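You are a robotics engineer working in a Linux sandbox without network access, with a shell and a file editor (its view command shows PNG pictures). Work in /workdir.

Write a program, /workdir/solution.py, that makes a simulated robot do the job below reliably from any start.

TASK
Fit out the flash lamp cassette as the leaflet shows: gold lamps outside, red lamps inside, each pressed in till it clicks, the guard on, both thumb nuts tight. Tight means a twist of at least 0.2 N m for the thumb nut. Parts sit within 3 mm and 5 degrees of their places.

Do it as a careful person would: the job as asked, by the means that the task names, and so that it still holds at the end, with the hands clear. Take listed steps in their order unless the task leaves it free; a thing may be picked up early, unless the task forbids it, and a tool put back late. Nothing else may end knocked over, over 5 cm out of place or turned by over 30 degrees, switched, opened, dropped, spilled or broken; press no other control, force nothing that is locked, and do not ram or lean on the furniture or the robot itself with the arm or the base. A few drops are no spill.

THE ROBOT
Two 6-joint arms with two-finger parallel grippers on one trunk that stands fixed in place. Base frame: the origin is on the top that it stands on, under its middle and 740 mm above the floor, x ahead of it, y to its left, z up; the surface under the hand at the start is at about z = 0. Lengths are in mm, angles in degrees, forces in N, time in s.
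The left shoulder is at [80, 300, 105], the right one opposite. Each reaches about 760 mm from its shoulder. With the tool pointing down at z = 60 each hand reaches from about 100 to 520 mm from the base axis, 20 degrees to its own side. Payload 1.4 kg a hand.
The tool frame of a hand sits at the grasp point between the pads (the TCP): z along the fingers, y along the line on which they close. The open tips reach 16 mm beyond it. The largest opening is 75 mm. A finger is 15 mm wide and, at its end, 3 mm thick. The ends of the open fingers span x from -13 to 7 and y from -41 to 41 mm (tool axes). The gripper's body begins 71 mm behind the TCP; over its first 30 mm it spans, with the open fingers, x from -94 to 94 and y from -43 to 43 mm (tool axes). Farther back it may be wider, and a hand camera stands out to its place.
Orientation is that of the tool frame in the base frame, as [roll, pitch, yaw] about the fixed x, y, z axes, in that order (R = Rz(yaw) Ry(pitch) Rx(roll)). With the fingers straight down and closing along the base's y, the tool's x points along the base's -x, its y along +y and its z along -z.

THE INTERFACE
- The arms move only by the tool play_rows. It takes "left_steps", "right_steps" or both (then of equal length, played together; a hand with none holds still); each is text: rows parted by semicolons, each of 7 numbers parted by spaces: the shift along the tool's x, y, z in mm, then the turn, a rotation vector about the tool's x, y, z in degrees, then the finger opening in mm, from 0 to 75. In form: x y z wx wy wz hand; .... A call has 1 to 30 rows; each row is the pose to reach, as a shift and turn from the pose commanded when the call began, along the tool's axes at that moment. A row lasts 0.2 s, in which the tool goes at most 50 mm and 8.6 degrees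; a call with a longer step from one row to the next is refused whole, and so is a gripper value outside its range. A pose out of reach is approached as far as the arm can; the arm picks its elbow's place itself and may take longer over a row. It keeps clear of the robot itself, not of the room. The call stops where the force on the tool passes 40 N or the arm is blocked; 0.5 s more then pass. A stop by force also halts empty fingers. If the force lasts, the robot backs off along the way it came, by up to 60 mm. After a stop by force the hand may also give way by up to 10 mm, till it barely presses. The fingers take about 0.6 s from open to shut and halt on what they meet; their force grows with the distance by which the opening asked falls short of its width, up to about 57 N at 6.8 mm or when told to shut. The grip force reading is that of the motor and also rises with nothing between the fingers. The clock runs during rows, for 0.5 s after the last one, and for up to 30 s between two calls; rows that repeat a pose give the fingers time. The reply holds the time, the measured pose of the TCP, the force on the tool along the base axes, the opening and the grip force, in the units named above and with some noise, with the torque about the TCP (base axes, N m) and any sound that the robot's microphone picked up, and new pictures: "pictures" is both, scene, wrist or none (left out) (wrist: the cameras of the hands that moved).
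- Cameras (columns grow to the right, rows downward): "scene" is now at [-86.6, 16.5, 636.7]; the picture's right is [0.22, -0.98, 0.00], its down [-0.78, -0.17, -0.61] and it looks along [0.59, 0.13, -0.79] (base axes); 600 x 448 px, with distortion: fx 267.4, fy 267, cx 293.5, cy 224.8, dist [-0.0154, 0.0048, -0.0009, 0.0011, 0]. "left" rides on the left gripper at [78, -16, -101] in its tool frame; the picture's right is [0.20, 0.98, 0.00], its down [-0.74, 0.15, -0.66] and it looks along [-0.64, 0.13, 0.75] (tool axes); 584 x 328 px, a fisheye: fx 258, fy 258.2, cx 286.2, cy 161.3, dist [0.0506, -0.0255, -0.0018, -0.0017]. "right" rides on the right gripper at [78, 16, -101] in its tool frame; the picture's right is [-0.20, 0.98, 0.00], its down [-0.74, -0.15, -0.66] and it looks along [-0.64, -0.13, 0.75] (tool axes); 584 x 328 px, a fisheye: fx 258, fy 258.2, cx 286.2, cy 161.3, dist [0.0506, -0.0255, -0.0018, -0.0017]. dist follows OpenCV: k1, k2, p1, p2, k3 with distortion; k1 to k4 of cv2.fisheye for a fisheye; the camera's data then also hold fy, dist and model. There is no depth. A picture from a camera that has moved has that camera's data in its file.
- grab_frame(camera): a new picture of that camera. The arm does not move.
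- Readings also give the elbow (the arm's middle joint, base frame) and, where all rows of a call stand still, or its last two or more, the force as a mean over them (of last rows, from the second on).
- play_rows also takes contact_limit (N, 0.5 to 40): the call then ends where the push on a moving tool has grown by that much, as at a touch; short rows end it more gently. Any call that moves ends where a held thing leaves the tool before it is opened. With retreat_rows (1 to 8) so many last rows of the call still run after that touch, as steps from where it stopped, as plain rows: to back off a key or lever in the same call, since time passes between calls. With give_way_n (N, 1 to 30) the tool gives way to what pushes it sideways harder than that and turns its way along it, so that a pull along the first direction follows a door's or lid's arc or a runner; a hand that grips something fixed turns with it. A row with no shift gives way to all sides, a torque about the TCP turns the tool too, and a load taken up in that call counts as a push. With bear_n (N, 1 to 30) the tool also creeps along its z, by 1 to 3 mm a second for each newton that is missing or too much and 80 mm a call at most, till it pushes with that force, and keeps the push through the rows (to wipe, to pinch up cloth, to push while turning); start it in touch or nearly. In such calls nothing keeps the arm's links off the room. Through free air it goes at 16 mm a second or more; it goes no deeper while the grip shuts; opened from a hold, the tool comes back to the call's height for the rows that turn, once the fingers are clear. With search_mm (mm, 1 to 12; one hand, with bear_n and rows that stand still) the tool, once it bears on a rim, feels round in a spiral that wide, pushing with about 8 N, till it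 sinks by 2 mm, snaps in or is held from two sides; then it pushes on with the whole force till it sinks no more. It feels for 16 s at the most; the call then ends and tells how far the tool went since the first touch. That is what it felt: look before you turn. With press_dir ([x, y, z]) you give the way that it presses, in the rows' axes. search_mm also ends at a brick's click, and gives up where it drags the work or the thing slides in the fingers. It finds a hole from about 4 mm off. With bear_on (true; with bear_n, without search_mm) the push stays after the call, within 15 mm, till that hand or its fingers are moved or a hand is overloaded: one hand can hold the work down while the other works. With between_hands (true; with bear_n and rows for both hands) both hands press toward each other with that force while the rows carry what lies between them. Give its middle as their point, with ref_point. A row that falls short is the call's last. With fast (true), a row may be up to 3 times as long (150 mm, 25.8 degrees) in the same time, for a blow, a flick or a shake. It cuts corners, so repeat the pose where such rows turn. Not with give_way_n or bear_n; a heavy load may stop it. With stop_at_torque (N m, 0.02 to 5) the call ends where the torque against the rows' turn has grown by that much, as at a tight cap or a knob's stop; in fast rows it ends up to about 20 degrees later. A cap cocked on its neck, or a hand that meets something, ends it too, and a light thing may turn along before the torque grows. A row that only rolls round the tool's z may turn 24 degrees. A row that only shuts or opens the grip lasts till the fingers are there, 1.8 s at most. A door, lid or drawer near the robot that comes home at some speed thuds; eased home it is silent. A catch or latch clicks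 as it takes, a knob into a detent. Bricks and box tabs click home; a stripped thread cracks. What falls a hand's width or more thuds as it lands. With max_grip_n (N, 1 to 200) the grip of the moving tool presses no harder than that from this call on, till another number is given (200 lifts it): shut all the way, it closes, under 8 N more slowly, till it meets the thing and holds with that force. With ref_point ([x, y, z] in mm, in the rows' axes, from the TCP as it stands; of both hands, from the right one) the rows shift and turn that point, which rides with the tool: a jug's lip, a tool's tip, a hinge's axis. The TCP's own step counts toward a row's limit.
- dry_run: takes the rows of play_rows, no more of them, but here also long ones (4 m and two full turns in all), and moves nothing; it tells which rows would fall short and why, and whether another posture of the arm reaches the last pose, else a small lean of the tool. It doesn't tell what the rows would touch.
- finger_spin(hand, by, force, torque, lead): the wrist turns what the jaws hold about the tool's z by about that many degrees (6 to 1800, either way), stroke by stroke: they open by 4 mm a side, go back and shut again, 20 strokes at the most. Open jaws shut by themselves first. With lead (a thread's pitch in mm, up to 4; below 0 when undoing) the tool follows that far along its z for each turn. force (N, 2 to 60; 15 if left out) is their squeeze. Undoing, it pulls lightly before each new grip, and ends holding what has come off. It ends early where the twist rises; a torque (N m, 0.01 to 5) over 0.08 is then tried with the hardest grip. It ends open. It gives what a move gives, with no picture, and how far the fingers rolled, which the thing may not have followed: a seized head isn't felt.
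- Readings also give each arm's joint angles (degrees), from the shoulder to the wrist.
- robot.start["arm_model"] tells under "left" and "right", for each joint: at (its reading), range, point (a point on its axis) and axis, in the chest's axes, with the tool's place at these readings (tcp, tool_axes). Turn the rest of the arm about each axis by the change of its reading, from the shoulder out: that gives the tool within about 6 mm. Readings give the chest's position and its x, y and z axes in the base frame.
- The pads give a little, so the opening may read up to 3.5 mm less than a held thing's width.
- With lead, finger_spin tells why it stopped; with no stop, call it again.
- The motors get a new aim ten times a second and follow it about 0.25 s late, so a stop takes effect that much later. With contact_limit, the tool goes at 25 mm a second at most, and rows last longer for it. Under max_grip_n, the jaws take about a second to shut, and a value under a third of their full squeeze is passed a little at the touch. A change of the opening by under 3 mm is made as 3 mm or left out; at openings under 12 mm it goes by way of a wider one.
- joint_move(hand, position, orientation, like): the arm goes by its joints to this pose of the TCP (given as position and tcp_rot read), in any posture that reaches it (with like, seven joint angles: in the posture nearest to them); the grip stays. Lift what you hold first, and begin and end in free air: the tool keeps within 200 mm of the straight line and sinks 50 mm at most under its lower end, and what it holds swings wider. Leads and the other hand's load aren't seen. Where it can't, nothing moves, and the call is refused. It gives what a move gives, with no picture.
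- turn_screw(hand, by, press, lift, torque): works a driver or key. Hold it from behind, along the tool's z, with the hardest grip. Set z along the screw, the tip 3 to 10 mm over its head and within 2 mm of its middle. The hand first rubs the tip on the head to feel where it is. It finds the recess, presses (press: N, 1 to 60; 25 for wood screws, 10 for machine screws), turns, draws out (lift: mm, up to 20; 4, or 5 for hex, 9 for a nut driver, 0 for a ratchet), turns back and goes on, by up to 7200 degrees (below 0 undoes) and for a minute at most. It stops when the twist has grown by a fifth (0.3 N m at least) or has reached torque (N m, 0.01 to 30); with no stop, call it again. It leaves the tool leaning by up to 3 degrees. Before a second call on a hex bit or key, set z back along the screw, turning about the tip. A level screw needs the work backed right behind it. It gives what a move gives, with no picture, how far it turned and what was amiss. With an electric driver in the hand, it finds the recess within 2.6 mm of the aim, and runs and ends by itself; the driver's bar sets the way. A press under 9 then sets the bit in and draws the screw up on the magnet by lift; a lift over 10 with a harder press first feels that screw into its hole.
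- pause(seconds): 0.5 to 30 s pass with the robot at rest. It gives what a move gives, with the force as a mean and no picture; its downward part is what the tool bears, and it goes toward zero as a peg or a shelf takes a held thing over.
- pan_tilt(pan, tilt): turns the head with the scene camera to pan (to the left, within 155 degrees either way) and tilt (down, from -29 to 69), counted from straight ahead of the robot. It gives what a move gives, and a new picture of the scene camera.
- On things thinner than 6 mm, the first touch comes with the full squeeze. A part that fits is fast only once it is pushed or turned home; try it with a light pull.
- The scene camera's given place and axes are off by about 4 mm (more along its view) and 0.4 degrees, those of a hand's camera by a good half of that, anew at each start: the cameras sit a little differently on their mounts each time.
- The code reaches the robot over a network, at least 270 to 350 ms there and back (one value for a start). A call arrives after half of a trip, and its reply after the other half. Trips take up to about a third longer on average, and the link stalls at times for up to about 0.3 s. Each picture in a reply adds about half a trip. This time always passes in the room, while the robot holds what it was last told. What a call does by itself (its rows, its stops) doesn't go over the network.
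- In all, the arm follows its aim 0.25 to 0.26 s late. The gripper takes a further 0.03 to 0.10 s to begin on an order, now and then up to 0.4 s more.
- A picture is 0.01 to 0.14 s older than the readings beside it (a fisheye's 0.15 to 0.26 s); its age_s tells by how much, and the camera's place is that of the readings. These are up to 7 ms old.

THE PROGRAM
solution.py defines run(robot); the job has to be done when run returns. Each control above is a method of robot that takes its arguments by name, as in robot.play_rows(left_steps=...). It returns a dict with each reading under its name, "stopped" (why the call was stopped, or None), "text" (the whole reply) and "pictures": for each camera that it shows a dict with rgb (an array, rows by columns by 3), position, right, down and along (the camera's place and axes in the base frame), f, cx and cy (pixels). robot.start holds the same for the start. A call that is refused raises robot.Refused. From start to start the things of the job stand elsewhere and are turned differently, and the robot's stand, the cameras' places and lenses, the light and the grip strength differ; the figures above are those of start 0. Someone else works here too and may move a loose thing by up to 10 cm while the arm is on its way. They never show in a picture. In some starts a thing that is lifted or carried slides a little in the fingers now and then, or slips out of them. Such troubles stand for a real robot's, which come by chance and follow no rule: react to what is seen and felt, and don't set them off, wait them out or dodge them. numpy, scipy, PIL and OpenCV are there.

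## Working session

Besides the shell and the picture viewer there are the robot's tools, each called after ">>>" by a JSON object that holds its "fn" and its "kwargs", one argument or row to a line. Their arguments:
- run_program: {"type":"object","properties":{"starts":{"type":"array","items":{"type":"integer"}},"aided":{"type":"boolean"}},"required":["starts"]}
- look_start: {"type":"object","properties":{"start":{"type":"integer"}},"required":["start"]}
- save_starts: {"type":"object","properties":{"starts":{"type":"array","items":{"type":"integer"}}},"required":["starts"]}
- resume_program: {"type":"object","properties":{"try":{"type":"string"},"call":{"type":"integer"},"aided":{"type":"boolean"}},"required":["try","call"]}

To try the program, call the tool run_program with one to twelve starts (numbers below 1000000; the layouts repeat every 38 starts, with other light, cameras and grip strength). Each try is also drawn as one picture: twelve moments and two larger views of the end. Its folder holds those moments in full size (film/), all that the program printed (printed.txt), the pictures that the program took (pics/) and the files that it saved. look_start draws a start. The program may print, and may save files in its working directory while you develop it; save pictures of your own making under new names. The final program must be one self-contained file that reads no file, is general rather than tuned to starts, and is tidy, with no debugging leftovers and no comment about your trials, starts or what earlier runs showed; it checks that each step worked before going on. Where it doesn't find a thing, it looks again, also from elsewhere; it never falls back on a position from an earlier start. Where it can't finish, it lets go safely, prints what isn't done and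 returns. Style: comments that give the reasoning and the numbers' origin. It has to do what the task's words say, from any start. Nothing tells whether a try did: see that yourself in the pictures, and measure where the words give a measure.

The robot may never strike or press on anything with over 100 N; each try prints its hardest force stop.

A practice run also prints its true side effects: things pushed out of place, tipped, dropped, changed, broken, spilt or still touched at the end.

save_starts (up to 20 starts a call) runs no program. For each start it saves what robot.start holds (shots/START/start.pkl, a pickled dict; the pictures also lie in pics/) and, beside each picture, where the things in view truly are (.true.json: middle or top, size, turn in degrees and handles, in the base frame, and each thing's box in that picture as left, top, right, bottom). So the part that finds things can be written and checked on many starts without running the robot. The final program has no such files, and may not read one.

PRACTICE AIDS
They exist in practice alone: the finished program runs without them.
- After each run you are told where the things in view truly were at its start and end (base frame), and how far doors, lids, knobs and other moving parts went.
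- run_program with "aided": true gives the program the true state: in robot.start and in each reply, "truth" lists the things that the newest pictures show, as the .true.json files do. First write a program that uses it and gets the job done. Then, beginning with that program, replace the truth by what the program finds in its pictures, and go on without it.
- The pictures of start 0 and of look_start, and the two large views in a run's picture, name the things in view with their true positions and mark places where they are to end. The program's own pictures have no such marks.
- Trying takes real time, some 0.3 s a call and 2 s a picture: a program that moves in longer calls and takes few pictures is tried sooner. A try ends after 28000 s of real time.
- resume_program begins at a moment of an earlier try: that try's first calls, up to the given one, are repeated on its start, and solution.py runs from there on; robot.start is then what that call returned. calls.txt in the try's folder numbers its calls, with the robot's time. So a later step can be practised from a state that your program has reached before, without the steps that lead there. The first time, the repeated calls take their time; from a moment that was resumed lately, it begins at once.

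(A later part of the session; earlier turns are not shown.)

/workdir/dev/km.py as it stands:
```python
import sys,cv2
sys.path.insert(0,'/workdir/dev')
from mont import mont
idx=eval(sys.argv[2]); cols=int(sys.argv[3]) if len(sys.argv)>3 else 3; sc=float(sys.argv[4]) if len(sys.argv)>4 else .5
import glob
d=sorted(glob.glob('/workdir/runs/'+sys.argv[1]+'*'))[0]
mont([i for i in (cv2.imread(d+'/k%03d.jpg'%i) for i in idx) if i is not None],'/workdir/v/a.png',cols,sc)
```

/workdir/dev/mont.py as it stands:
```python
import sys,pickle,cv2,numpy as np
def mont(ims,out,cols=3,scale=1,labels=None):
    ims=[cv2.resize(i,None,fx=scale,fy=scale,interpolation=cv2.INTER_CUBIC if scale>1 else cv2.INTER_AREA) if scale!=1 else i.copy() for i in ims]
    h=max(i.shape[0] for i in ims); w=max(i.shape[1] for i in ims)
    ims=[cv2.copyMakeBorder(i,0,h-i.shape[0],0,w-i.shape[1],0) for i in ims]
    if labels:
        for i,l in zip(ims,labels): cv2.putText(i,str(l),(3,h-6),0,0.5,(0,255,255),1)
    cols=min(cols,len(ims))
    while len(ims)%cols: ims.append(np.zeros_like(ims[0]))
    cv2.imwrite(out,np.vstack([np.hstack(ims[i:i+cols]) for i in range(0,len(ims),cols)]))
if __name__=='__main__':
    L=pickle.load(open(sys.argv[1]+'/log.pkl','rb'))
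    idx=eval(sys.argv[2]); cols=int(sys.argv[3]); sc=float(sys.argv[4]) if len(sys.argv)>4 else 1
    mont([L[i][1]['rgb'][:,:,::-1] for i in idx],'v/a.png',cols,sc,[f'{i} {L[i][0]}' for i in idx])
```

```bash
cd /workdir && sed -n 68,222p runs/029_start21/log.txt | cut -c1-210
```

```text
DONE red lamp
  [ 121.5] l 16 [234.4 531.5 135.4] F [2.4 2.3 1.6] w 30.0 g 0 tw 0.01    
stock: cassette 0.86 [432. 131.] leaflet 1.00 [632.  54.]
   gold 0.99 99,-47 gold 0.84 459,-167 guard 0.93 441,517 guard 0.75 462,511 nut 0.98 180,199 red 0.99 327,-305 red 0.77 537,-284
  [ 127.5] r 11 [ 232.8 -226.5   81.8] F [1.5 1.  0.8] w 75.0 g 0 tw -0.00    
find red 0.93:0.96
  pic 017 find red 0.96/98 | red [ 316 -303    9]/140/0 err [-3.  -3.4 -0. ]
  [ 129.5] r  3 [ 233.3 -226.4   82. ] F [0.3 0.2 0.3] w 29.5 g 0 tw 0.01    
PLAN red right home cost 0.3 {'_pitch': 25.0, '_roll': 0.0, '_back': 42.0} [ 313.  -306.4] -> [457.9 115.7] 0.0
  [ 133.7] r 13 [ 268.7 -268.    42. ] F [-0.7  0.   0.7] w 29.5 g 0 tw -0.01    
  pic 018 see red 0.99/131 | red [ 316 -303    9]/140/0 err [-3.5 -2.4  0. ]
  [ 137.4] r 13 [ 276.4 -274.2   16.8] F [-1.8  0.9  3. ] w 29.5 g 0 tw -0.00    
  [ 139.1] r  3 [ 275.8 -275.1   16.7] F [-0.3  0.   2.9] w 11.0 g 54 tw 0.05    
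  tips at -1.4
  pic 019 see red 0.96/67 | red [ 317 -303    9]/140/0 err [-3.8 -2.9  0. ]
  [ 141.2] r  5 [ 265.6 -268.3   38.4] F [ 0.2 -0.7 -1.9] w 11.0 g 54 tw -0.01    
  [ 142.8] r  5 [ 266.  -267.7   93.7] F [ 0.2 -0.6 -2.3] w 0.0 g 42 tw -0.00  stopped in row 5 (right hand): the held thing left the tool; the commanded pose is now the  
TROUBLE the red lamp has slipped out of the fingers
  [ 144.7] r  5 [ 210.8 -212.7   87.8] F [-1.3 -1.3 -1.4] w 75.0 g 0 tw -0.00    
find red 0.99:0.87
  pic 020 find red 0.87/102 | red [ 291 -297    8]/136/90 err [-4.7 -2.8  0.9]
  [ 146.9] r  3 [ 211.5 -213.2   87.6] F [-0.5  0.1 -0.4] w 29.8 g 0 tw -0.03    
PLAN red right home cost 2.3 {'_pitch': 25.0, '_roll': 0.0, '_back': 42.0} [ 286.3 -299.8] -> [456.9 116.5] 0.0
  [ 151.1] r 13 [ 244.2 -257.7   41.2] F [ 0.5 -0.3 -0.1] w 29.8 g 0 tw 0.00    
  pic 021 see red 0.83/132 | red [ 291 -297    8]/136/90 err [-5.  -3.2  0.8]
  [ 154.8] r 13 [ 251.2 -264.9   18.2] F [-2.   1.9  4.9] w 29.8 g 0 tw -0.01    
  [ 156.4] r  3 [ 254.8 -263.9   18.6] F [-0.3  0.5  3.4] w 11.0 g 54 tw 0.03    
  tips at 0.3
  pic 022 see red 0.72/68 | red [ 295 -295    9]/135/91 err [-5.1 -2.8 -0. ]
  [ 158.5] r  5 [ 244.5 -256.7   39.1] F [ 0.4 -0.5 -1.8] w 10.8 g 54 tw 0.03    
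  [ 160.4] r  5 [ 243.4 -256.6   93.5] F [-0.3  0.4 -2.2] w 10.8 g 54 tw -0.04    
  [ 164.9] r 18 [433.6  61.8  97.4] F [ 0.1  0.1 -0.5] w 10.8 g 54 tw 0.02    
  pic 023 see cass 0.85/193 red 0.35/66 |  red in cass [ -9.  -33.8  89. ] tilt 91 err [-1.7 -2.7 -0.8]
  pic 024 see red 0.37/68 | red in cass [ -9.  -33.8  89. ] tilt 91 err [-1.7 -2.7 -0.8]
TROUBLE the red lamp is not where it should be
  [ 167.0] r  4 [433.5  60.9 109.6] F [-3.2 -2.5 -2.3] w 10.8 g 54 tw -0.04    
  [ 168.8] r  5 [428.   52.3 128.8] F [-0.7 -0.2 -1.5] w 10.8 g 54 tw -0.01    
  [ 170.6] r  4 [421.4  44.5 127.4] F [ 1.2  1.5 -0.3] w 10.8 g 54 tw -0.01    
  [ 175.0] r 18 [ 255.5 -262.    94.6] F [1.6 1.7 1.5] w 10.8 g 54 tw 0.03    
  [ 176.9] r  5 [ 247.7 -256.8   41.9] F [0.8 0.2 1.3] w 10.8 g 54 tw -0.01    
  [ 178.8] r  5 [ 254.6 -262.6   17.9] F [0.1 1.2 5.7] w 11.0 g 54 tw 0.02    
  [ 181.3] r  3 [ 256.6 -260.6   18.5] F [ 0.1 -0.2 -0.3] w 29.8 g 0 tw -0.04    
  [ 183.2] r  5 [ 248.4 -253.3   39.2] F [ 0.2 -1.1 -1.9] w 29.8 g 0 tw 0.04    
  [ 185.0] r  5 [ 247.9 -252.7   93.2] F [ 0.2 -0.5 -2. ] w 29.8 g 0 tw 0.03    
  [ 188.1] r 11 [ 231.8 -543.4  135.2] F [-2.3  3.4 -2.3] w 29.8 g 0 tw 0.01    
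stock: cassette 0.86 [432. 131.] leaflet 1.00 [632.  54.]
   gold 0.98 99,-41 gold 0.85 459,-167 guard 0.92 444,517 guard 0.73 465,508 nut 0.99 180,202 red 0.99 303,-296 red 0.76 537,-284
  [ 194.2] r 12 [ 217.8 -212.5   86. ] F [1.3 1.4 1.2] w 75.0 g 0 tw 0.02    
find red 0.96:0.87
  pic 025 find red 0.86/101 | red [ 295 -294    8]/135/90 err [-3.7 -1.8  1. ]
  [ 196.2] r  3 [ 218.4 -212.9   86.1] F [1.  1.1 1.2] w 29.5 g 0 tw 0.03    
PLAN red right home cost 0.4 {'_pitch': 20.0, '_roll': -6.0, '_back': 54.0} [ 291.3 -295.8] -> [456.  117.1] 0.0
  [ 200.4] r 13 [ 245.  -244.5   41.7] F [0.3 0.1 0.2] w 29.5 g 0 tw 0.01    
  pic 026 see red 0.82/129 | red [ 295 -294    8]/135/90 err [-3.9 -1.9  0.9]
  [ 204.1] r 13 [ 249.3 -251.    20.1] F [-2.4  1.1  5.4] w 29.5 g 0 tw -0.04    
  [ 205.7] r  3 [ 251.8 -250.5   19.3] F [-1.3  0.8  4.2] w 10.5 g 54 tw -0.05    
  tips at 0.5
  pic 027 see red 0.75/56 | red [ 299 -291    8]/135/91 err [-4.5 -1.7  1. ]
  [ 207.8] r  5 [ 244.5 -243.3   40.9] F [-0.2 -1.2 -2.2] w 10.5 g 54 tw 0.04    
  [ 209.7] r  5 [ 244.3 -243.2   93.8] F [-0.1 -0.5 -1.8] w 10.5 g 54 tw -0.01    
  [ 214.2] r 18 [428.2  52.3  95.1] F [-4.6 -4.6 -2.8] w 10.5 g 55 tw 0.03    
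  pic 028 see cass 0.78/321 red 0.26/57 |  red in cass [ -9.  -33.8  85. ] tilt 91 err [-1.6 -2.3  0.9]
  pic 029 see red 0.28/58 | red in cass [ -9.  -33.8  85. ] tilt 91 err [-1.6 -2.3  0.9]
TROUBLE the red lamp is not where it should be
  [ 216.3] r  4 [427.7  52.2 106.8] F [-4.1 -4.2 -2.4] w 10.5 g 54 tw 0.01    
  [ 218.1] r  5 [422.7  45.7 128.4] F [-0.2 -0.4 -1.1] w 10.5 g 54 tw -0.04    
  [ 219.8] r  4 [414.8  38.4 126.3] F [4.8 4.2 1.5] w 10.5 g 54 tw -0.01    
  [ 224.3] r 18 [ 252.3 -247.8   94.6] F [1.6 1.5 1. ] w 10.5 g 54 tw 0.03    
  [ 226.2] r  5 [ 248.8 -242.6   43.7] F [ 0.7 -0.2  1. ] w 10.5 g 54 tw 0.01    
  [ 228.1] r  5 [ 252.4 -250.2   18.4] F [-0.6  2.3  7.1] w 10.5 g 54 tw -0.02    
  [ 230.2] r  3 [ 247.8 -253.8   20. ] F [-1.3 -0.4  0.9] w 29.5 g 0 tw 0.02    
  [ 232.0] r  5 [ 243.5 -248.2   42.1] F [ 0.2 -0.7 -1.7] w 29.5 g 0 tw 0.00    
  [ 233.9] r  5 [ 242.3 -248.6   93.2] F [-0.1  0.5 -1.9] w 29.5 g 0 tw 0.00    
  [ 237.0] r 11 [ 231.8 -541.2  133.6] F [-1.5  2.6 -1.6] w 29.5 g 0 tw -0.01    
stock: cassette 0.86 [432. 131.] leaflet 1.00 [632.  54.]
   gold 0.99 99,-47 gold 0.84 459,-167 guard 0.94 444,517 guard 0.74 465,508 nut 0.98 180,199 red 0.99 306,-290 red 0.77 537,-284
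  [ 243.0] r 12 [ 218.7 -204.9   86.4] F [1.3 0.6 0.8] w 75.0 g 0 tw 0.02    
find red 0.93:0.84
  pic 030 find red 0.85/96 | red [ 300 -290    8]/135/90 err [-4.  -1.7  1. ]
  [ 245.1] r  3 [ 218.9 -205.2   86.8] F [0.1 0.6 0.1] w 30.2 g 0 tw 0.02    
PLAN red right home cost 0.4 {'_pitch': 25.0, '_roll': -6.0, '_back': 42.0} [ 296.  -291.7] -> [455.2 117.6] 0.0
  [ 249.3] r 13 [ 255.4 -249.3   42.2] F [-0.7 -0.1 -1.2] w 30.2 g 0 tw 0.03    
  pic 031 see red 0.83/128 | red [ 300 -290    8]/135/90 err [-4.3 -2.3  0.9]
  [ 253.0] r 13 [ 261.7 -256.1   19.8] F [-1.1  0.5  6.4] w 30.2 g 0 tw -0.00    
  [ 254.7] r  3 [ 264.9 -255.3   18.9] F [-1.1  0.3  5. ] w 10.5 g 54 tw -0.05    
  tips at 0.1
  pic 032 see red 0.68/68 | red [ 303 -287    8]/135/90 err [-4.6 -2.2  1. ]
  [ 256.8] r  5 [ 257.2 -247.1   39.2] F [ 0.2 -0.6 -2. ] w 10.5 g 54 tw 0.03    
  [ 258.7] r  5 [ 256.6 -245.6   93.3] F [ 0. -0. -2.] w 10.5 g 54 tw 0.03    
  [ 263.2] r 18 [439.2  71.1 100.7] F [-3.6 -3.9 -1.9] w 10.5 g 54 tw -0.01    
  pic 033 see cass 0.84/122 red 0.54/68 |  red in cass [  0.1 -37.7  91. ] tilt 90 err [-2.2 -3.   0.1]
  [ 266.9] r 13 [438.   72.6  56.7] F [-0.8 -1.9 -0.8] w 10.5 g 54 tw 0.02    
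  pic 034 see cass 0.80/386 red 0.66/68 |  red in cass [  1.2 -35.1  46. ] tilt 91 err [-1.5 -3.1  0.6]
over [ 0.  0. 26.] [-0.3 -0.1 22.9 -0.3 -0.2 22.2] in hand [-0.5 -0.5 -0.2 -1.3  0.2 -1.3]
  [ 270.5] r 12 [437.4  73.1  51.5] F [2.5 1.8 0. ] w 10.5 g 54 tw 0.02    
  pic 035 see cass 0.84/450 red 0.66/67 |  red in cass [  1.2 -35.1  41. ] tilt 91 err [-1.3 -3.1  0.2]
over [ 0.  0. 18.] [-0.  -0.5 17.2 -0.   0.  17.2] in hand [-0.3 -0.5 -0.3 -1.3  0.2 -1.4]
  [ 274.3] r 13 [438.8  73.9  44.5] F [-1.8 -1.8  0.1] w 10.5 g 54 tw 0.02    
  [ 277.6] r 12 [437.1  72.1  44.4] F [2.4 2.2 1.1] w 10.5 g 54 tw -0.04    
  [ 281.0] r 13 [438.3  71.3  41.7] F [-2.9 -1.6  1.5] w 10.8 g 54 tw -0.15    
  [ 282.7] r  4 [437.8  71.2  40.8] F [1.8 1.8 6.7] w 10.8 g 54 tw -0.19    
  pic 036 see cass 0.87/450 red 0.58/65 |  red in cass [  0.1 -37.7  32. ] tilt 96 err [-0.6 -2.9 -0.6]
over [-0. -0. -2.] [-0.5 -0.8  7.7 -0.5 -4.3  7. ] in hand [ 0.  -0.6 -1.2 -1.2  1.2 -1.5]
  [ 284.7] r  4 [438.8  71.5  42.4] F [-1.1 -0.7  0.7] w 10.8 g 54 tw -0.14    
  [ 288.1] r 13 [435.5  71.5  60.3] F [ 1.  -0.6 -1.7] w 10.8 g 53 tw 0.01    
  pic 037 see cass 0.81/388 red 0.58/67 |  red in cass [ -1.4 -34.   49. ] tilt 97 err [-0.7 -2.3  0.5]
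over [-0.6 -1.9 26. ] [-2.   1.6 26.1 -2.   1.8 24.9] in hand [-0.3 -0.7 -1.4 -1.2  1.4 -1.5]
  [ 291.7] r 12 [437.4  69.1  51. ] F [-6.5 -6.1 -3.2] w 10.8 g 54 tw 0.01    
  pic 038 see cass 0.82/434 red 0.61/66 |  red in cass [ -1.  -34.9  41. ] tilt 97 err [-1.8 -3.5 -0.6]
over [-0.6 -1.9 18. ] [-2.8 -0.  17.  -2.8 -0.8 15.7] in hand [-0.6 -0.8 -1.6 -1.2  1.7 -1.8]
  [ 295.3] r 12 [436.6  71.8  54. ] F [-1.6 -2.1 -1.4] w 10.8 g 54 tw 0.01    
  pic 039 see cass 0.83/431 red 0.59/66 |  red in cass [ -0.6 -35.8  44. ] tilt 97 err [-1.3 -2.6 -0.4]
over [-0.6 -1.9 18. ] [-2.  -0.2 20.1 -2.  -0.6 19.1] in hand [-1.1 -0.9 -1.9 -1.2  2.1 -1.9]
  [ 299.0] r 13 [437.9  72.   45.7] F [-0.3 -0.3  1.5] w 11.0 g 54 tw 0.01    
  [ 302.3] r 12 [437.6  70.7  46.9] F [1.2 1.2 2.5] w 11.0 g 54 tw -0.07    
  [ 305.8] r 13 [438.2  71.9  43.3] F [ 0.1 -0.2  2.5] w 11.0 g 54 tw -0.07    
  [ 307.4] r  4 [437.6  71.8  41.9] F [-0.   0.2  5.6] w 11.0 g 54 tw -0.12    
  pic 040 see cass 0.89/425 red 0.73/66 |  red in cass [  0.7 -36.4  35. ] tilt 98 err [-2.1 -3.1 -2.9]
over [-0.6 -1.9 -2. ] [-1.4 -0.   9.3 -1.4 -2.9  7. ] in hand [-2.3 -1.2 -3.4 -1.2  3.9 -2.2]
  [ 309.4] r  4 [438.9  71.6  43.7] F [0.1 1.2 1.9] w 11.0 g 54 tw -0.08    
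  [ 312.9] r 13 [438.1  74.6  60.1] F [ 0.6 -0.2 -0.6] w 11.0 g 54 tw -0.01    
  pic 041 see cass 0.79/360 red 0.71/68 |  red in cass [  3.5 -35.3  51. ] tilt 98 err [-3.4 -3.1 -2. ]
over [ 0.6  1.9 26. ] [ 0.  -0.1 25.6  0.  -0.6 24.4] in hand [-2.8 -1.4 -3.5 -1.2  4.2 -2.4]
  [ 316.4] r 12 [438.8  75.9  50.8] F [-1.2 -0.4 -1. ] w 11.0 g 55 tw 0.04    
  pic 042 see cass 0.83/448 red 0.68/69 |  red in cass [  4.4 -34.9  42. ] tilt 98 err [-2.9 -3.7 -1.9]
over [ 0.6  1.9 18. ] [ 1.5 -0.3 16.9  1.5 -0.8 15.4] in hand [-3.  -1.5 -3.7 -1.2  4.4 -2.5]
  [ 320.0] r 12 [437.9  76.2  51.1] F [ 1.5  2.  -0.4] w 11.0 g 54 tw 0.00    
  pic 043 see cass 0.84/450 red 0.68/68 |  red in cass [  4.9 -33.6  43. ] tilt 98 err [-3.5 -3.9 -2.1]
over [ 0.6  1.9 18. ] [ 1.4  0.7 17.2  1.4  0.3 16.6] in hand [-3.3 -1.6 -3.8 -1.2  4.6 -2.6]
  [ 323.9] r 13 [438.1  77.2  47. ] F [-0.9  0.2  2.3] w 10.8 g 54 tw -0.05    
  [ 327.1] r 12 [438.8  75.2  48.1] F [0.1 1.9 3. ] w 10.8 g 54 tw -0.04    
  [ 330.6] r 13 [441.2  81.6  45.7] F [0.7 2.4 3.3] w 10.8 g 54 tw -0.10    
  [ 332.2] r  4 [441.1  81.3  44.4] F [0.9 1.6 6.2] w 10.8 g 54 tw -0.04    
  pic 044 see cass 0.83/447 red 0.64/64 |  red in cass [ 12.6 -33.8  41. ] tilt 99 err [-3.7 -3.7 -3.8]
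over [ 0.6  1.9 -2. ] [ 8.9  0.   9.8  8.8  1.1 16.6] in hand [-3.6 -1.7 -4.2 -1.2  5.1 -2.7]
  [ 334.2] r  4 [440.4  83.   46.9] F [-0.7 -0.6  0.5] w 10.8 g 54 tw -0.03    
  [ 337.7] r 13 [436.9  70.5  60.2] F [-1.7 -1.4 -1.3] w 10.8 g 54 tw 0.02    
  pic 045 see cass 0.80/418 red 0.57/65 |  red in cass [ -1.5 -36.2  51. ] tilt 99 err [-3.5 -3.5 -1.9]
over [-1.  -3.9 26. ] [-5.1 -1.6 25.2 -5.1 -1.9 25.1] in hand [-3.6 -1.8 -4.2 -1.2  5.1 -2.7]
  [ 341.3] r 12 [436.4  72.3  53. ] F [-0.6  1.4 -0.1] w 10.8 g 54 tw 0.00    
  pic 046 see cass 0.82/424 red 0.67/66 |  red in cass [  0.9 -34.2  45. ] tilt 99 err [-3.8 -3.8 -2.1]
over [-1.  -3.9 18. ] [-2.9 -0.1 18.5 -2.9  0.2 19.3] in hand [-3.6 -1.8 -4.3 -1.2  5.1 -2.7]
  [ 344.9] r 12 [435.9  71.3  51.4] F [-1.2 -0.2 -0.5] w 10.8 g 54 tw 0.05    
  pic 047 see cass 0.82/421 red 0.64/66 |  red in cass [ -0.1 -34.5  44. ] tilt 100 err [-4.1 -3.6 -2.8]
over [-1.  -3.9 18. ] [-4.1  0.2 17.3 -4.1 -0.5 17. ] in hand [-3.6 -1.9 -4.3 -1.2  5.2 -2.7]
  [ 348.6] r 13 [436.6  72.4  46.8] F [-0.6  0.1  1.2] w 10.8 g 54 tw -0.05    
  [ 351.9] r 12 [436.4  71.2  48.3] F [-2.4 -1.   1. ] w 10.8 g 54 tw -0.01    
  [ 355.4] r 13 [437.2  72.3  44.5] F [-1.1  0.4  2.3] w 10.8 g 55 tw -0.11    
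  [ 357.0] r  4 [436.7  72.1  43.4] F [-0.8 -0.3  5.4] w 10.8 g 54 tw -0.13    
  pic 048 see cass 0.87/413 red 0.64/64 |  red in cass [  1.2 -35.1  38. ] tilt 100 err [-3.  -3.6 -3. ]
over [-1.  -3.9 -2. ] [-1.7 -0.1  9.2 -1.8 -1.3 12.8] in hand [-3.3 -2.  -4.6 -1.2  5.5 -2.7]
  [ 359.0] r  4 [436.9  73.   45.5] F [0.5 0.7 1.4] w 10.8 g 54 tw -0.16    
TROUBLE the red lamp stays up on the rim of its place
  [ 360.9] r  5 [437.1  72.8  54.4] F [-1.1 -1.2 -1.2] w 10.8 g 54 tw 0.02    
  [ 362.8] r  5 [437.4  72.7  76.3] F [-2.1 -1.6 -2.1] w 10.8 g 54 tw 0.03    
```

```bash
cd /workdir && cat src/b_*
```

```text
# ---------------------------------------------------------------- the parts' shapes
# Sizes were measured from the hand cameras' pictures. In every part's own frame
# x runs along the lamps and z is up; z = 0 is its underside, for a lamp its axis.

SLOT_PITCH = 38.0
SEAT_Z = 24.0           # axis of a lamp that has clicked in
BAR_TOP = 40.0          # the blue end bars, on which the guard lies
STUD_X, STUD_TOP = 125.0, 54.0
LAMP_HALF, CAP_X, CAP_HALF_WIDTH, CAP_HALF_HEIGHT, TUBE_RADIUS = 108.0, 88.0, 8.0, 9.0, 5.5
STRIP_TOP, HANDLE_HALF, HANDLE_TOP = 4.0, 7.0, 20.0
NUT_RADIUS, NUT_TOP, COLLAR_TOP = 13.4, 18.0, 7.0
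TIP = 16.5              # the shut fingers reach this far beyond the TCP
ENDS = (-1, 1)


def box(xs, ys, zs, round_off=0.0):
    """Corners of a box, or points on one with rounded edges."""
    if not round_off:
        return grid(xs, ys, zs)
    core = grid(*[(min(span) + round_off, max(span) - round_off) for span in (xs, ys, zs)])
    ball = grid(*[(-1, 0, 1)] * 3)
    return (core[:, None] + round_off * unit(ball)).reshape(-1, 3)


def drum(radius, zs, x=0.0, sides=20):
    angles = np.linspace(0, 2 * np.pi, sides, endpoint=False)
    return np.array([(x + radius * np.cos(a), radius * np.sin(a), z) for a in angles for z in zs])


class Shape:
    """Convex pieces as (colour class, points). The outlines of the sharp ones are sought in
    the pictures; the rough ones only hide other pieces or lie behind them."""

    def __init__(self, sharp, rough=()):
        self.colours = np.array([colour for colour, _ in (*sharp, *rough)])
        self.pieces = [points for _, points in (*sharp, *rough)]
        planes, edges = [], []
        for number, points in enumerate(self.pieces):
            hull = ConvexHull(points)
            planes.append(np.unique(hull.equations.round(5), axis=0))
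            for face, neighbours in enumerate(hull.neighbors if number < len(sharp) else ()):
                for other in neighbours[neighbours > face]:
                    normals = hull.equations[[face, other], :3]
                    if normals[0] @ normals[1] < 0.9999:
                        ends = np.intersect1d(hull.simplices[face], hull.simplices[other])
                        edges.append([*points[ends], *normals, [number] * 3])
        self.first_plane = np.cumsum([0] + [len(p) for p in planes[:-1]])
        self.planes = np.concatenate(planes)
        self.edges = np.array(edges).reshape(-1, 5, 3)

    def outline(self, eye, spacing):
        """Points on the pieces' outlines as seen from the eye, `spacing` radians apart,
        with the outward direction and the piece's number at each."""
        start, end, one, two, piece = self.edges.transpose(1, 0, 2)
        on_rim = ((eye - start) * one).sum(1) * ((eye - start) * two).sum(1) < 0
        sight = (start + end) / 2 - eye
        seen_length = on_rim * length(np.cross(end - start, sight)) / length(sight) ** 2
        marks = np.cumsum(seen_length)
        steps = np.arange(spacing / 2, marks[-1], spacing)
        edge = np.searchsorted(marks, steps)
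        along = (start - end)[edge]
        points = end[edge] + along * ((marks[edge] - steps) / seen_length[edge])[:, None]
        outward = unit(np.cross(along, points - eye))
        outward *= np.sign((outward * (one + two)[edge]).sum(1))[:, None]
        return points, outward, piece[edge, 0].astype(int)

    def hit(self, eye, points):
        """What the rays from the eye through the points meet first: how far on
        (1 is at the point, inf is nothing) and its colour class."""
        slope = (points - eye).astype(np.float32) @ self.planes[:, :3].T.astype(np.float32)
        slope[np.abs(slope) < 1e-6] = 1e-6
        cross = -(self.planes @ np.append(eye, 1)).astype(np.float32) / slope
        enter = np.maximum.reduceat(np.where(slope < 0, cross, 0), self.first_plane, axis=1)
        leave = np.minimum.reduceat(np.where(slope > 0, cross, np.inf), self.first_plane, axis=1)
        depth = np.where(leave > enter, enter, np.inf)
        return depth.min(1), self.colours[depth.argmin(1)]


def cassette_shape():
    section = [(8.7, 15.0), (10.9, 15.0), (8.7, 22.0), (9.5, 24.8), (11.7, 28.3)]    # a flared brass leaf
    sharp, rough = [], [box((-135, 135), (-103, 103), (0, 9))]
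    for end in ENDS:
        bar = box((115.4 * end, 134.6 * end), (-103.8, 103.8), (0, BAR_TOP - 0.2), 2.3)
        bar[bar[:, 2] < 9.2, 2] = 9.2       # below this lies the grey base
        sharp.append(("blue", bar))
        rough.append(drum(3, (BAR_TOP, STUD_TOP), STUD_X * end, 8))
        rough.append(box((-115, 115), (102 * end, 104 * end), (0, 30)))
        for y in SLOT_PITCH * np.arange(-2, 3):
            rough.append(box((86 * end, 114 * end), (y - 12, y + 12), (0, 15)))
            rough.append(box((109 * end, 114 * end), (y - 11, y + 11), (0, 26)))
            for side in ENDS:
                leaf = [(x * end, y + out * side, z) for x in (90.2, 106.2) for out, z in section]
                sharp.append(("gold", np.array(leaf)))
    return Shape(sharp, [("pale", points) for points in rough])


def lamp_shape(colour):
    tube = drum(TUBE_RADIUS, (-CAP_X, CAP_X), sides=16)[:, ::-1]
    # Of a ceramic cap only the lit top stands out, up to the middle of its rounded edges.
    top = np.concatenate([box((CAP_X, LAMP_HALF), (-7.2, 7.2), [CAP_HALF_HEIGHT]),
                          box((CAP_X + 2, LAMP_HALF - 2), (-7.8, 7.8), [CAP_HALF_HEIGHT - 0.9])])
    caps = [box((CAP_X * end, LAMP_HALF * end), (-CAP_HALF_WIDTH, CAP_HALF_WIDTH),
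                (-CAP_HALF_HEIGHT, CAP_HALF_HEIGHT - 1)) for end in ENDS]
    return Shape([(colour, tube)] + [("cream", top * (end, 1, 1)) for end in ENDS], [("pale", cap) for cap in caps])


def guard_shape():
    sharp = [("dark", box((-HANDLE_HALF, HANDLE_HALF), (-98, 98), (STRIP_TOP, HANDLE_TOP), 2.3))]
    rough = [("pale", box((-115, 115), (y - 1, y + 1), (1, 3))) for y in SLOT_PITCH * np.arange(-2.5, 3)]
    for end in ENDS:
        # Only a strip's top looks pale: its polished sides mirror the table.
        sharp.append(("pale", box((115 * end, 135.2 * end), (-98, 98), (STRIP_TOP - 0.1, STRIP_TOP))))
        rough.append(("table", box((115.2 * end, 134.8 * end), (-97.8, 97.8), (0, STRIP_TOP - 0.2))))
        sharp.append(("hole", drum(3.9, (STRIP_TOP, STRIP_TOP + 0.1), STUD_X * end, 12)))
        rough.append(("pale", box((60 * end - 1, 60 * end + 1), (-96, 96), (3, 5))))
    return Shape(sharp, rough)


def nut_shape():
    chamfer = 1.5
    head = np.concatenate([drum(NUT_RADIUS, (COLLAR_TOP + chamfer, NUT_TOP - chamfer), sides=36),
                           drum(NUT_RADIUS - chamfer, (COLLAR_TOP, NUT_TOP), sides=36)])
    return Shape([("dark", head)], [("gold", drum(6, (0, COLLAR_TOP), sides=10))])


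def finger_tips(opening):
    """The corners of the fingers' ends, which are 15 mm wide and 3 mm thick, in the tool's axes."""
    return grid((-7.5, 7.5), (-opening / 2 - 3, opening / 2 + 3), [TIP])


def finger_shape(side):
    """One finger, in the tool's axes, with its inner face at y = 0. Its tip is exact, to
    find the camera's place by; the rest, and the gripper's body, only mask the picture."""
    def slab(*levels):
        return np.concatenate([grid((back, front), (inner * side, outer * side), [z])
                               for z, back, front, inner, outer in levels])
    return Shape([("dark", slab((15.5, -4.5, 6, 0, 2.75), (-8.5, -25.75, 5.5, 0, 7.5)))],
                 [("dark", slab((-8.5, -26, 6, 0, 8), (-30, -46, 6, 1.4, 17))),
                  ("dark", slab((-30, -46, 6, 1.4, 17), (-50, -62, 7, 2.8, 29), (-75, -94, 7, 4.5, 30))),
                  ("dark", slab((-69, -94, 8, -60, 30), (-110, -94, 8, -60, 30)))])


SHAPES = {"cassette": cassette_shape(), "red": lamp_shape("red"), "gold": lamp_shape("gold"),
          "guard": guard_shape(), "nut": nut_shape()}
FINGERS = {side: finger_shape(side) for side in ENDS}
```

```bash
cd /workdir && for f in runs/0{19,20,21,22,23,26,29}_*/log.txt; do grep -n -B3 -A6 "slipped out" $f | grep -v "^--" | cut -c1-150 | grep "slipped\|left the tool\|pic .* find\|w 0\.\|\] [lr]  5" | sed "s|^|$(echo $f | cut -d/ -f2) |"; done; python3 dev/km.py 029_start21 "[18,21,19,22,35,36]" 2 0.75
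```

```text
020_start0 109-  [ 182.3] l  3 [397.4 -88.9  16.2] F [ 1.2 -1.2  1.5] w 10.8 g 57 tw 0.07    
020_start0 111-  [ 184.7] l  5 [398.3 -89.6  41.6] F [-6.3  6.4 -1.9] w 0.0 g 42 tw 0.01  stopped in row 5 (left hand): the held thing left the tool; the command
020_start0 112:TROUBLE the red lamp has slipped out of the fingers
020_start0 114-  [ 188.2] l  5 [398.1 -89.4  67.3] F [-6.1  6.5 -2.4] w 30.0 g 0 tw 0.01    
022_start0 275-  [ 422.0] l  5 [181.  554.4  37.8] F [-0.2  0.2 -4.5] w 13.7 g 57 tw -0.02    
022_start0 276-  [ 423.6] l  5 [181.3 555.8  99.1] F [-0.8 -1.7 -2. ] w 0.0 g 44 tw 0.00  stopped in row 5 (left hand): the held thing left the tool; the command
022_start0 277:TROUBLE the guard has slipped out of the fingers
022_start0 278-  [ 426.5] l 10 [227.4 540.2 132.9] F [-0.7  0.1 -0.3] w 0.0 g 44 tw -0.00    
022_start0 281-  [ 432.1] l 10 [-15.7 584.6 128.6] F [ 0.1 -0.5 -0.7] w 0.0 g 43 tw -0.04    
022_start6 76-  [ 128.4] r  5 [ 532.3 -283.7   41.6] F [-5.  -0.4 -2. ] w 0.0 g 43 tw 0.00  stopped in row 5 (right hand): the held thing left the tool; the comm
022_start6 77:TROUBLE the red lamp has slipped out of the fingers
022_start6 78-  [ 130.1] r  3 [ 532.4 -283.5   41.5] F [0.2 0.1 0.1] w 30.0 g 0 tw 0.03    
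022_start6 79-  [ 132.0] r  5 [ 532.3 -283.2   68.4] F [-7.9 -0.3 -2. ] w 30.0 g 0 tw 0.00    
022_start6 80-  [ 133.7] r  4 [ 531.  -283.2   88.3] F [9.3 0.  2.9] w 30.0 g 0 tw 0.03    
023_start12 200-  [ 310.2] r  5 [ 191.1 -273.8   43.8] F [ 0.7 -0.8 -1.6] w 10.7 g 57 tw -0.02    
023_start12 201-  [ 311.8] r  5 [ 191.1 -273.    93.3] F [ 0.1 -1.  -1.4] w 0.0 g 39 tw -0.01  stopped in row 5 (right hand): the held thing left the tool; the co
023_start12 202:TROUBLE the gold lamp has slipped out of the fingers
023_start12 203-  [ 314.8] r 10 [ 222.3 -537.2  129.9] F [-2.1  3.4 -2.1] w 0.0 g 39 tw -0.02    
023_start12 204-  [ 321.1] l 27 [ 157.2 -234.8   91.6] F [-0.2  2.6 -0.3] w 75.0 g 0 tw 0.01    
023_start12 206-  pic 049 find gold 0.95/116 | gold [ 212 -297    9]/-47/0 err [-9.4 -1.5  0. ]
026_start10 46-  [  82.6] l  5 [81.9 95.  41.7] F [-0.1  0.2 -1.7] w 0.0 g 40 tw -0.01  stopped in row 5 (left hand): the held thing left the tool; the commanded 
026_start10 47:TROUBLE the red lamp has slipped out of the fingers
026_start10 49-  [  86.2] l  5 [80.6 96.1 65.1] F [ 0.6  0.1 -1.7] w 30.0 g 0 tw -0.04    
026_start10 51-  [  90.9] l 11 [122.4 157.8  95.4] F [ 0.5 -1.7  0.9] w 74.6 g 0 tw 0.05    
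026_start10 53-  pic 013 find red 0.86/111 | red [85 51  9]/83/0 err [-9.7  0.2  0. ]
026_start21 158-  [ 255.2] l  5 [85.5  5.  42. ] F [ 0.5  0.  -2.3] w 10.8 g 54 tw -0.02    
026_start21 159-  [ 256.6] l  5 [85.2  5.9 96.8] F [ 0.   0.3 -3.5] w 0.0 g 38 tw -0.01  stopped in row 4 (left hand): the held thing left the tool; the commanded
026_start21 160:TROUBLE the gold lamp has slipped out of the fingers
026_start21 161-  [ 258.7] l  6 [112.1  45.4  99.5] F [-1.   2.8 -1.3] w 75.0 g 0 tw 0.02    
026_start21 163-  pic 034 find gold 0.95/128 | gold [ 83 -36   9]/-86/0 err [-4.4 -9.3  0. ]
026_start21 164-  [ 260.9] l  3 [112.3  45.3  99.3] F [0.  0.4 0. ] w 30.5 g 0 tw 0.02    
029_start21 83-  [ 141.2] r  5 [ 265.6 -268.3   38.4] F [ 0.2 -0.7 -1.9] w 11.0 g 54 tw -0.01    
029_start21 84-  [ 142.8] r  5 [ 266.  -267.7   93.7] F [ 0.2 -0.6 -2.3] w 0.0 g 42 tw -0.00  stopped in row 5 (right hand): the held thing left the tool; the com
029_start21 85:TROUBLE the red lamp has slipped out of the fingers
029_start21 86-  [ 144.7] r  5 [ 210.8 -212.7   87.8] F [-1.3 -1.3 -1.4] w 75.0 g 0 tw -0.00    
029_start21 88-  pic 020 find red 0.87/102 | red [ 291 -297    8]/136/90 err [-4.7 -2.8  0.9]
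029_start21 91-  [ 151.1] r 13 [ 244.2 -257.7   41.2] F [ 0.5 -0.3 -0.1] w 29.8 g 0 tw 0.00    
```

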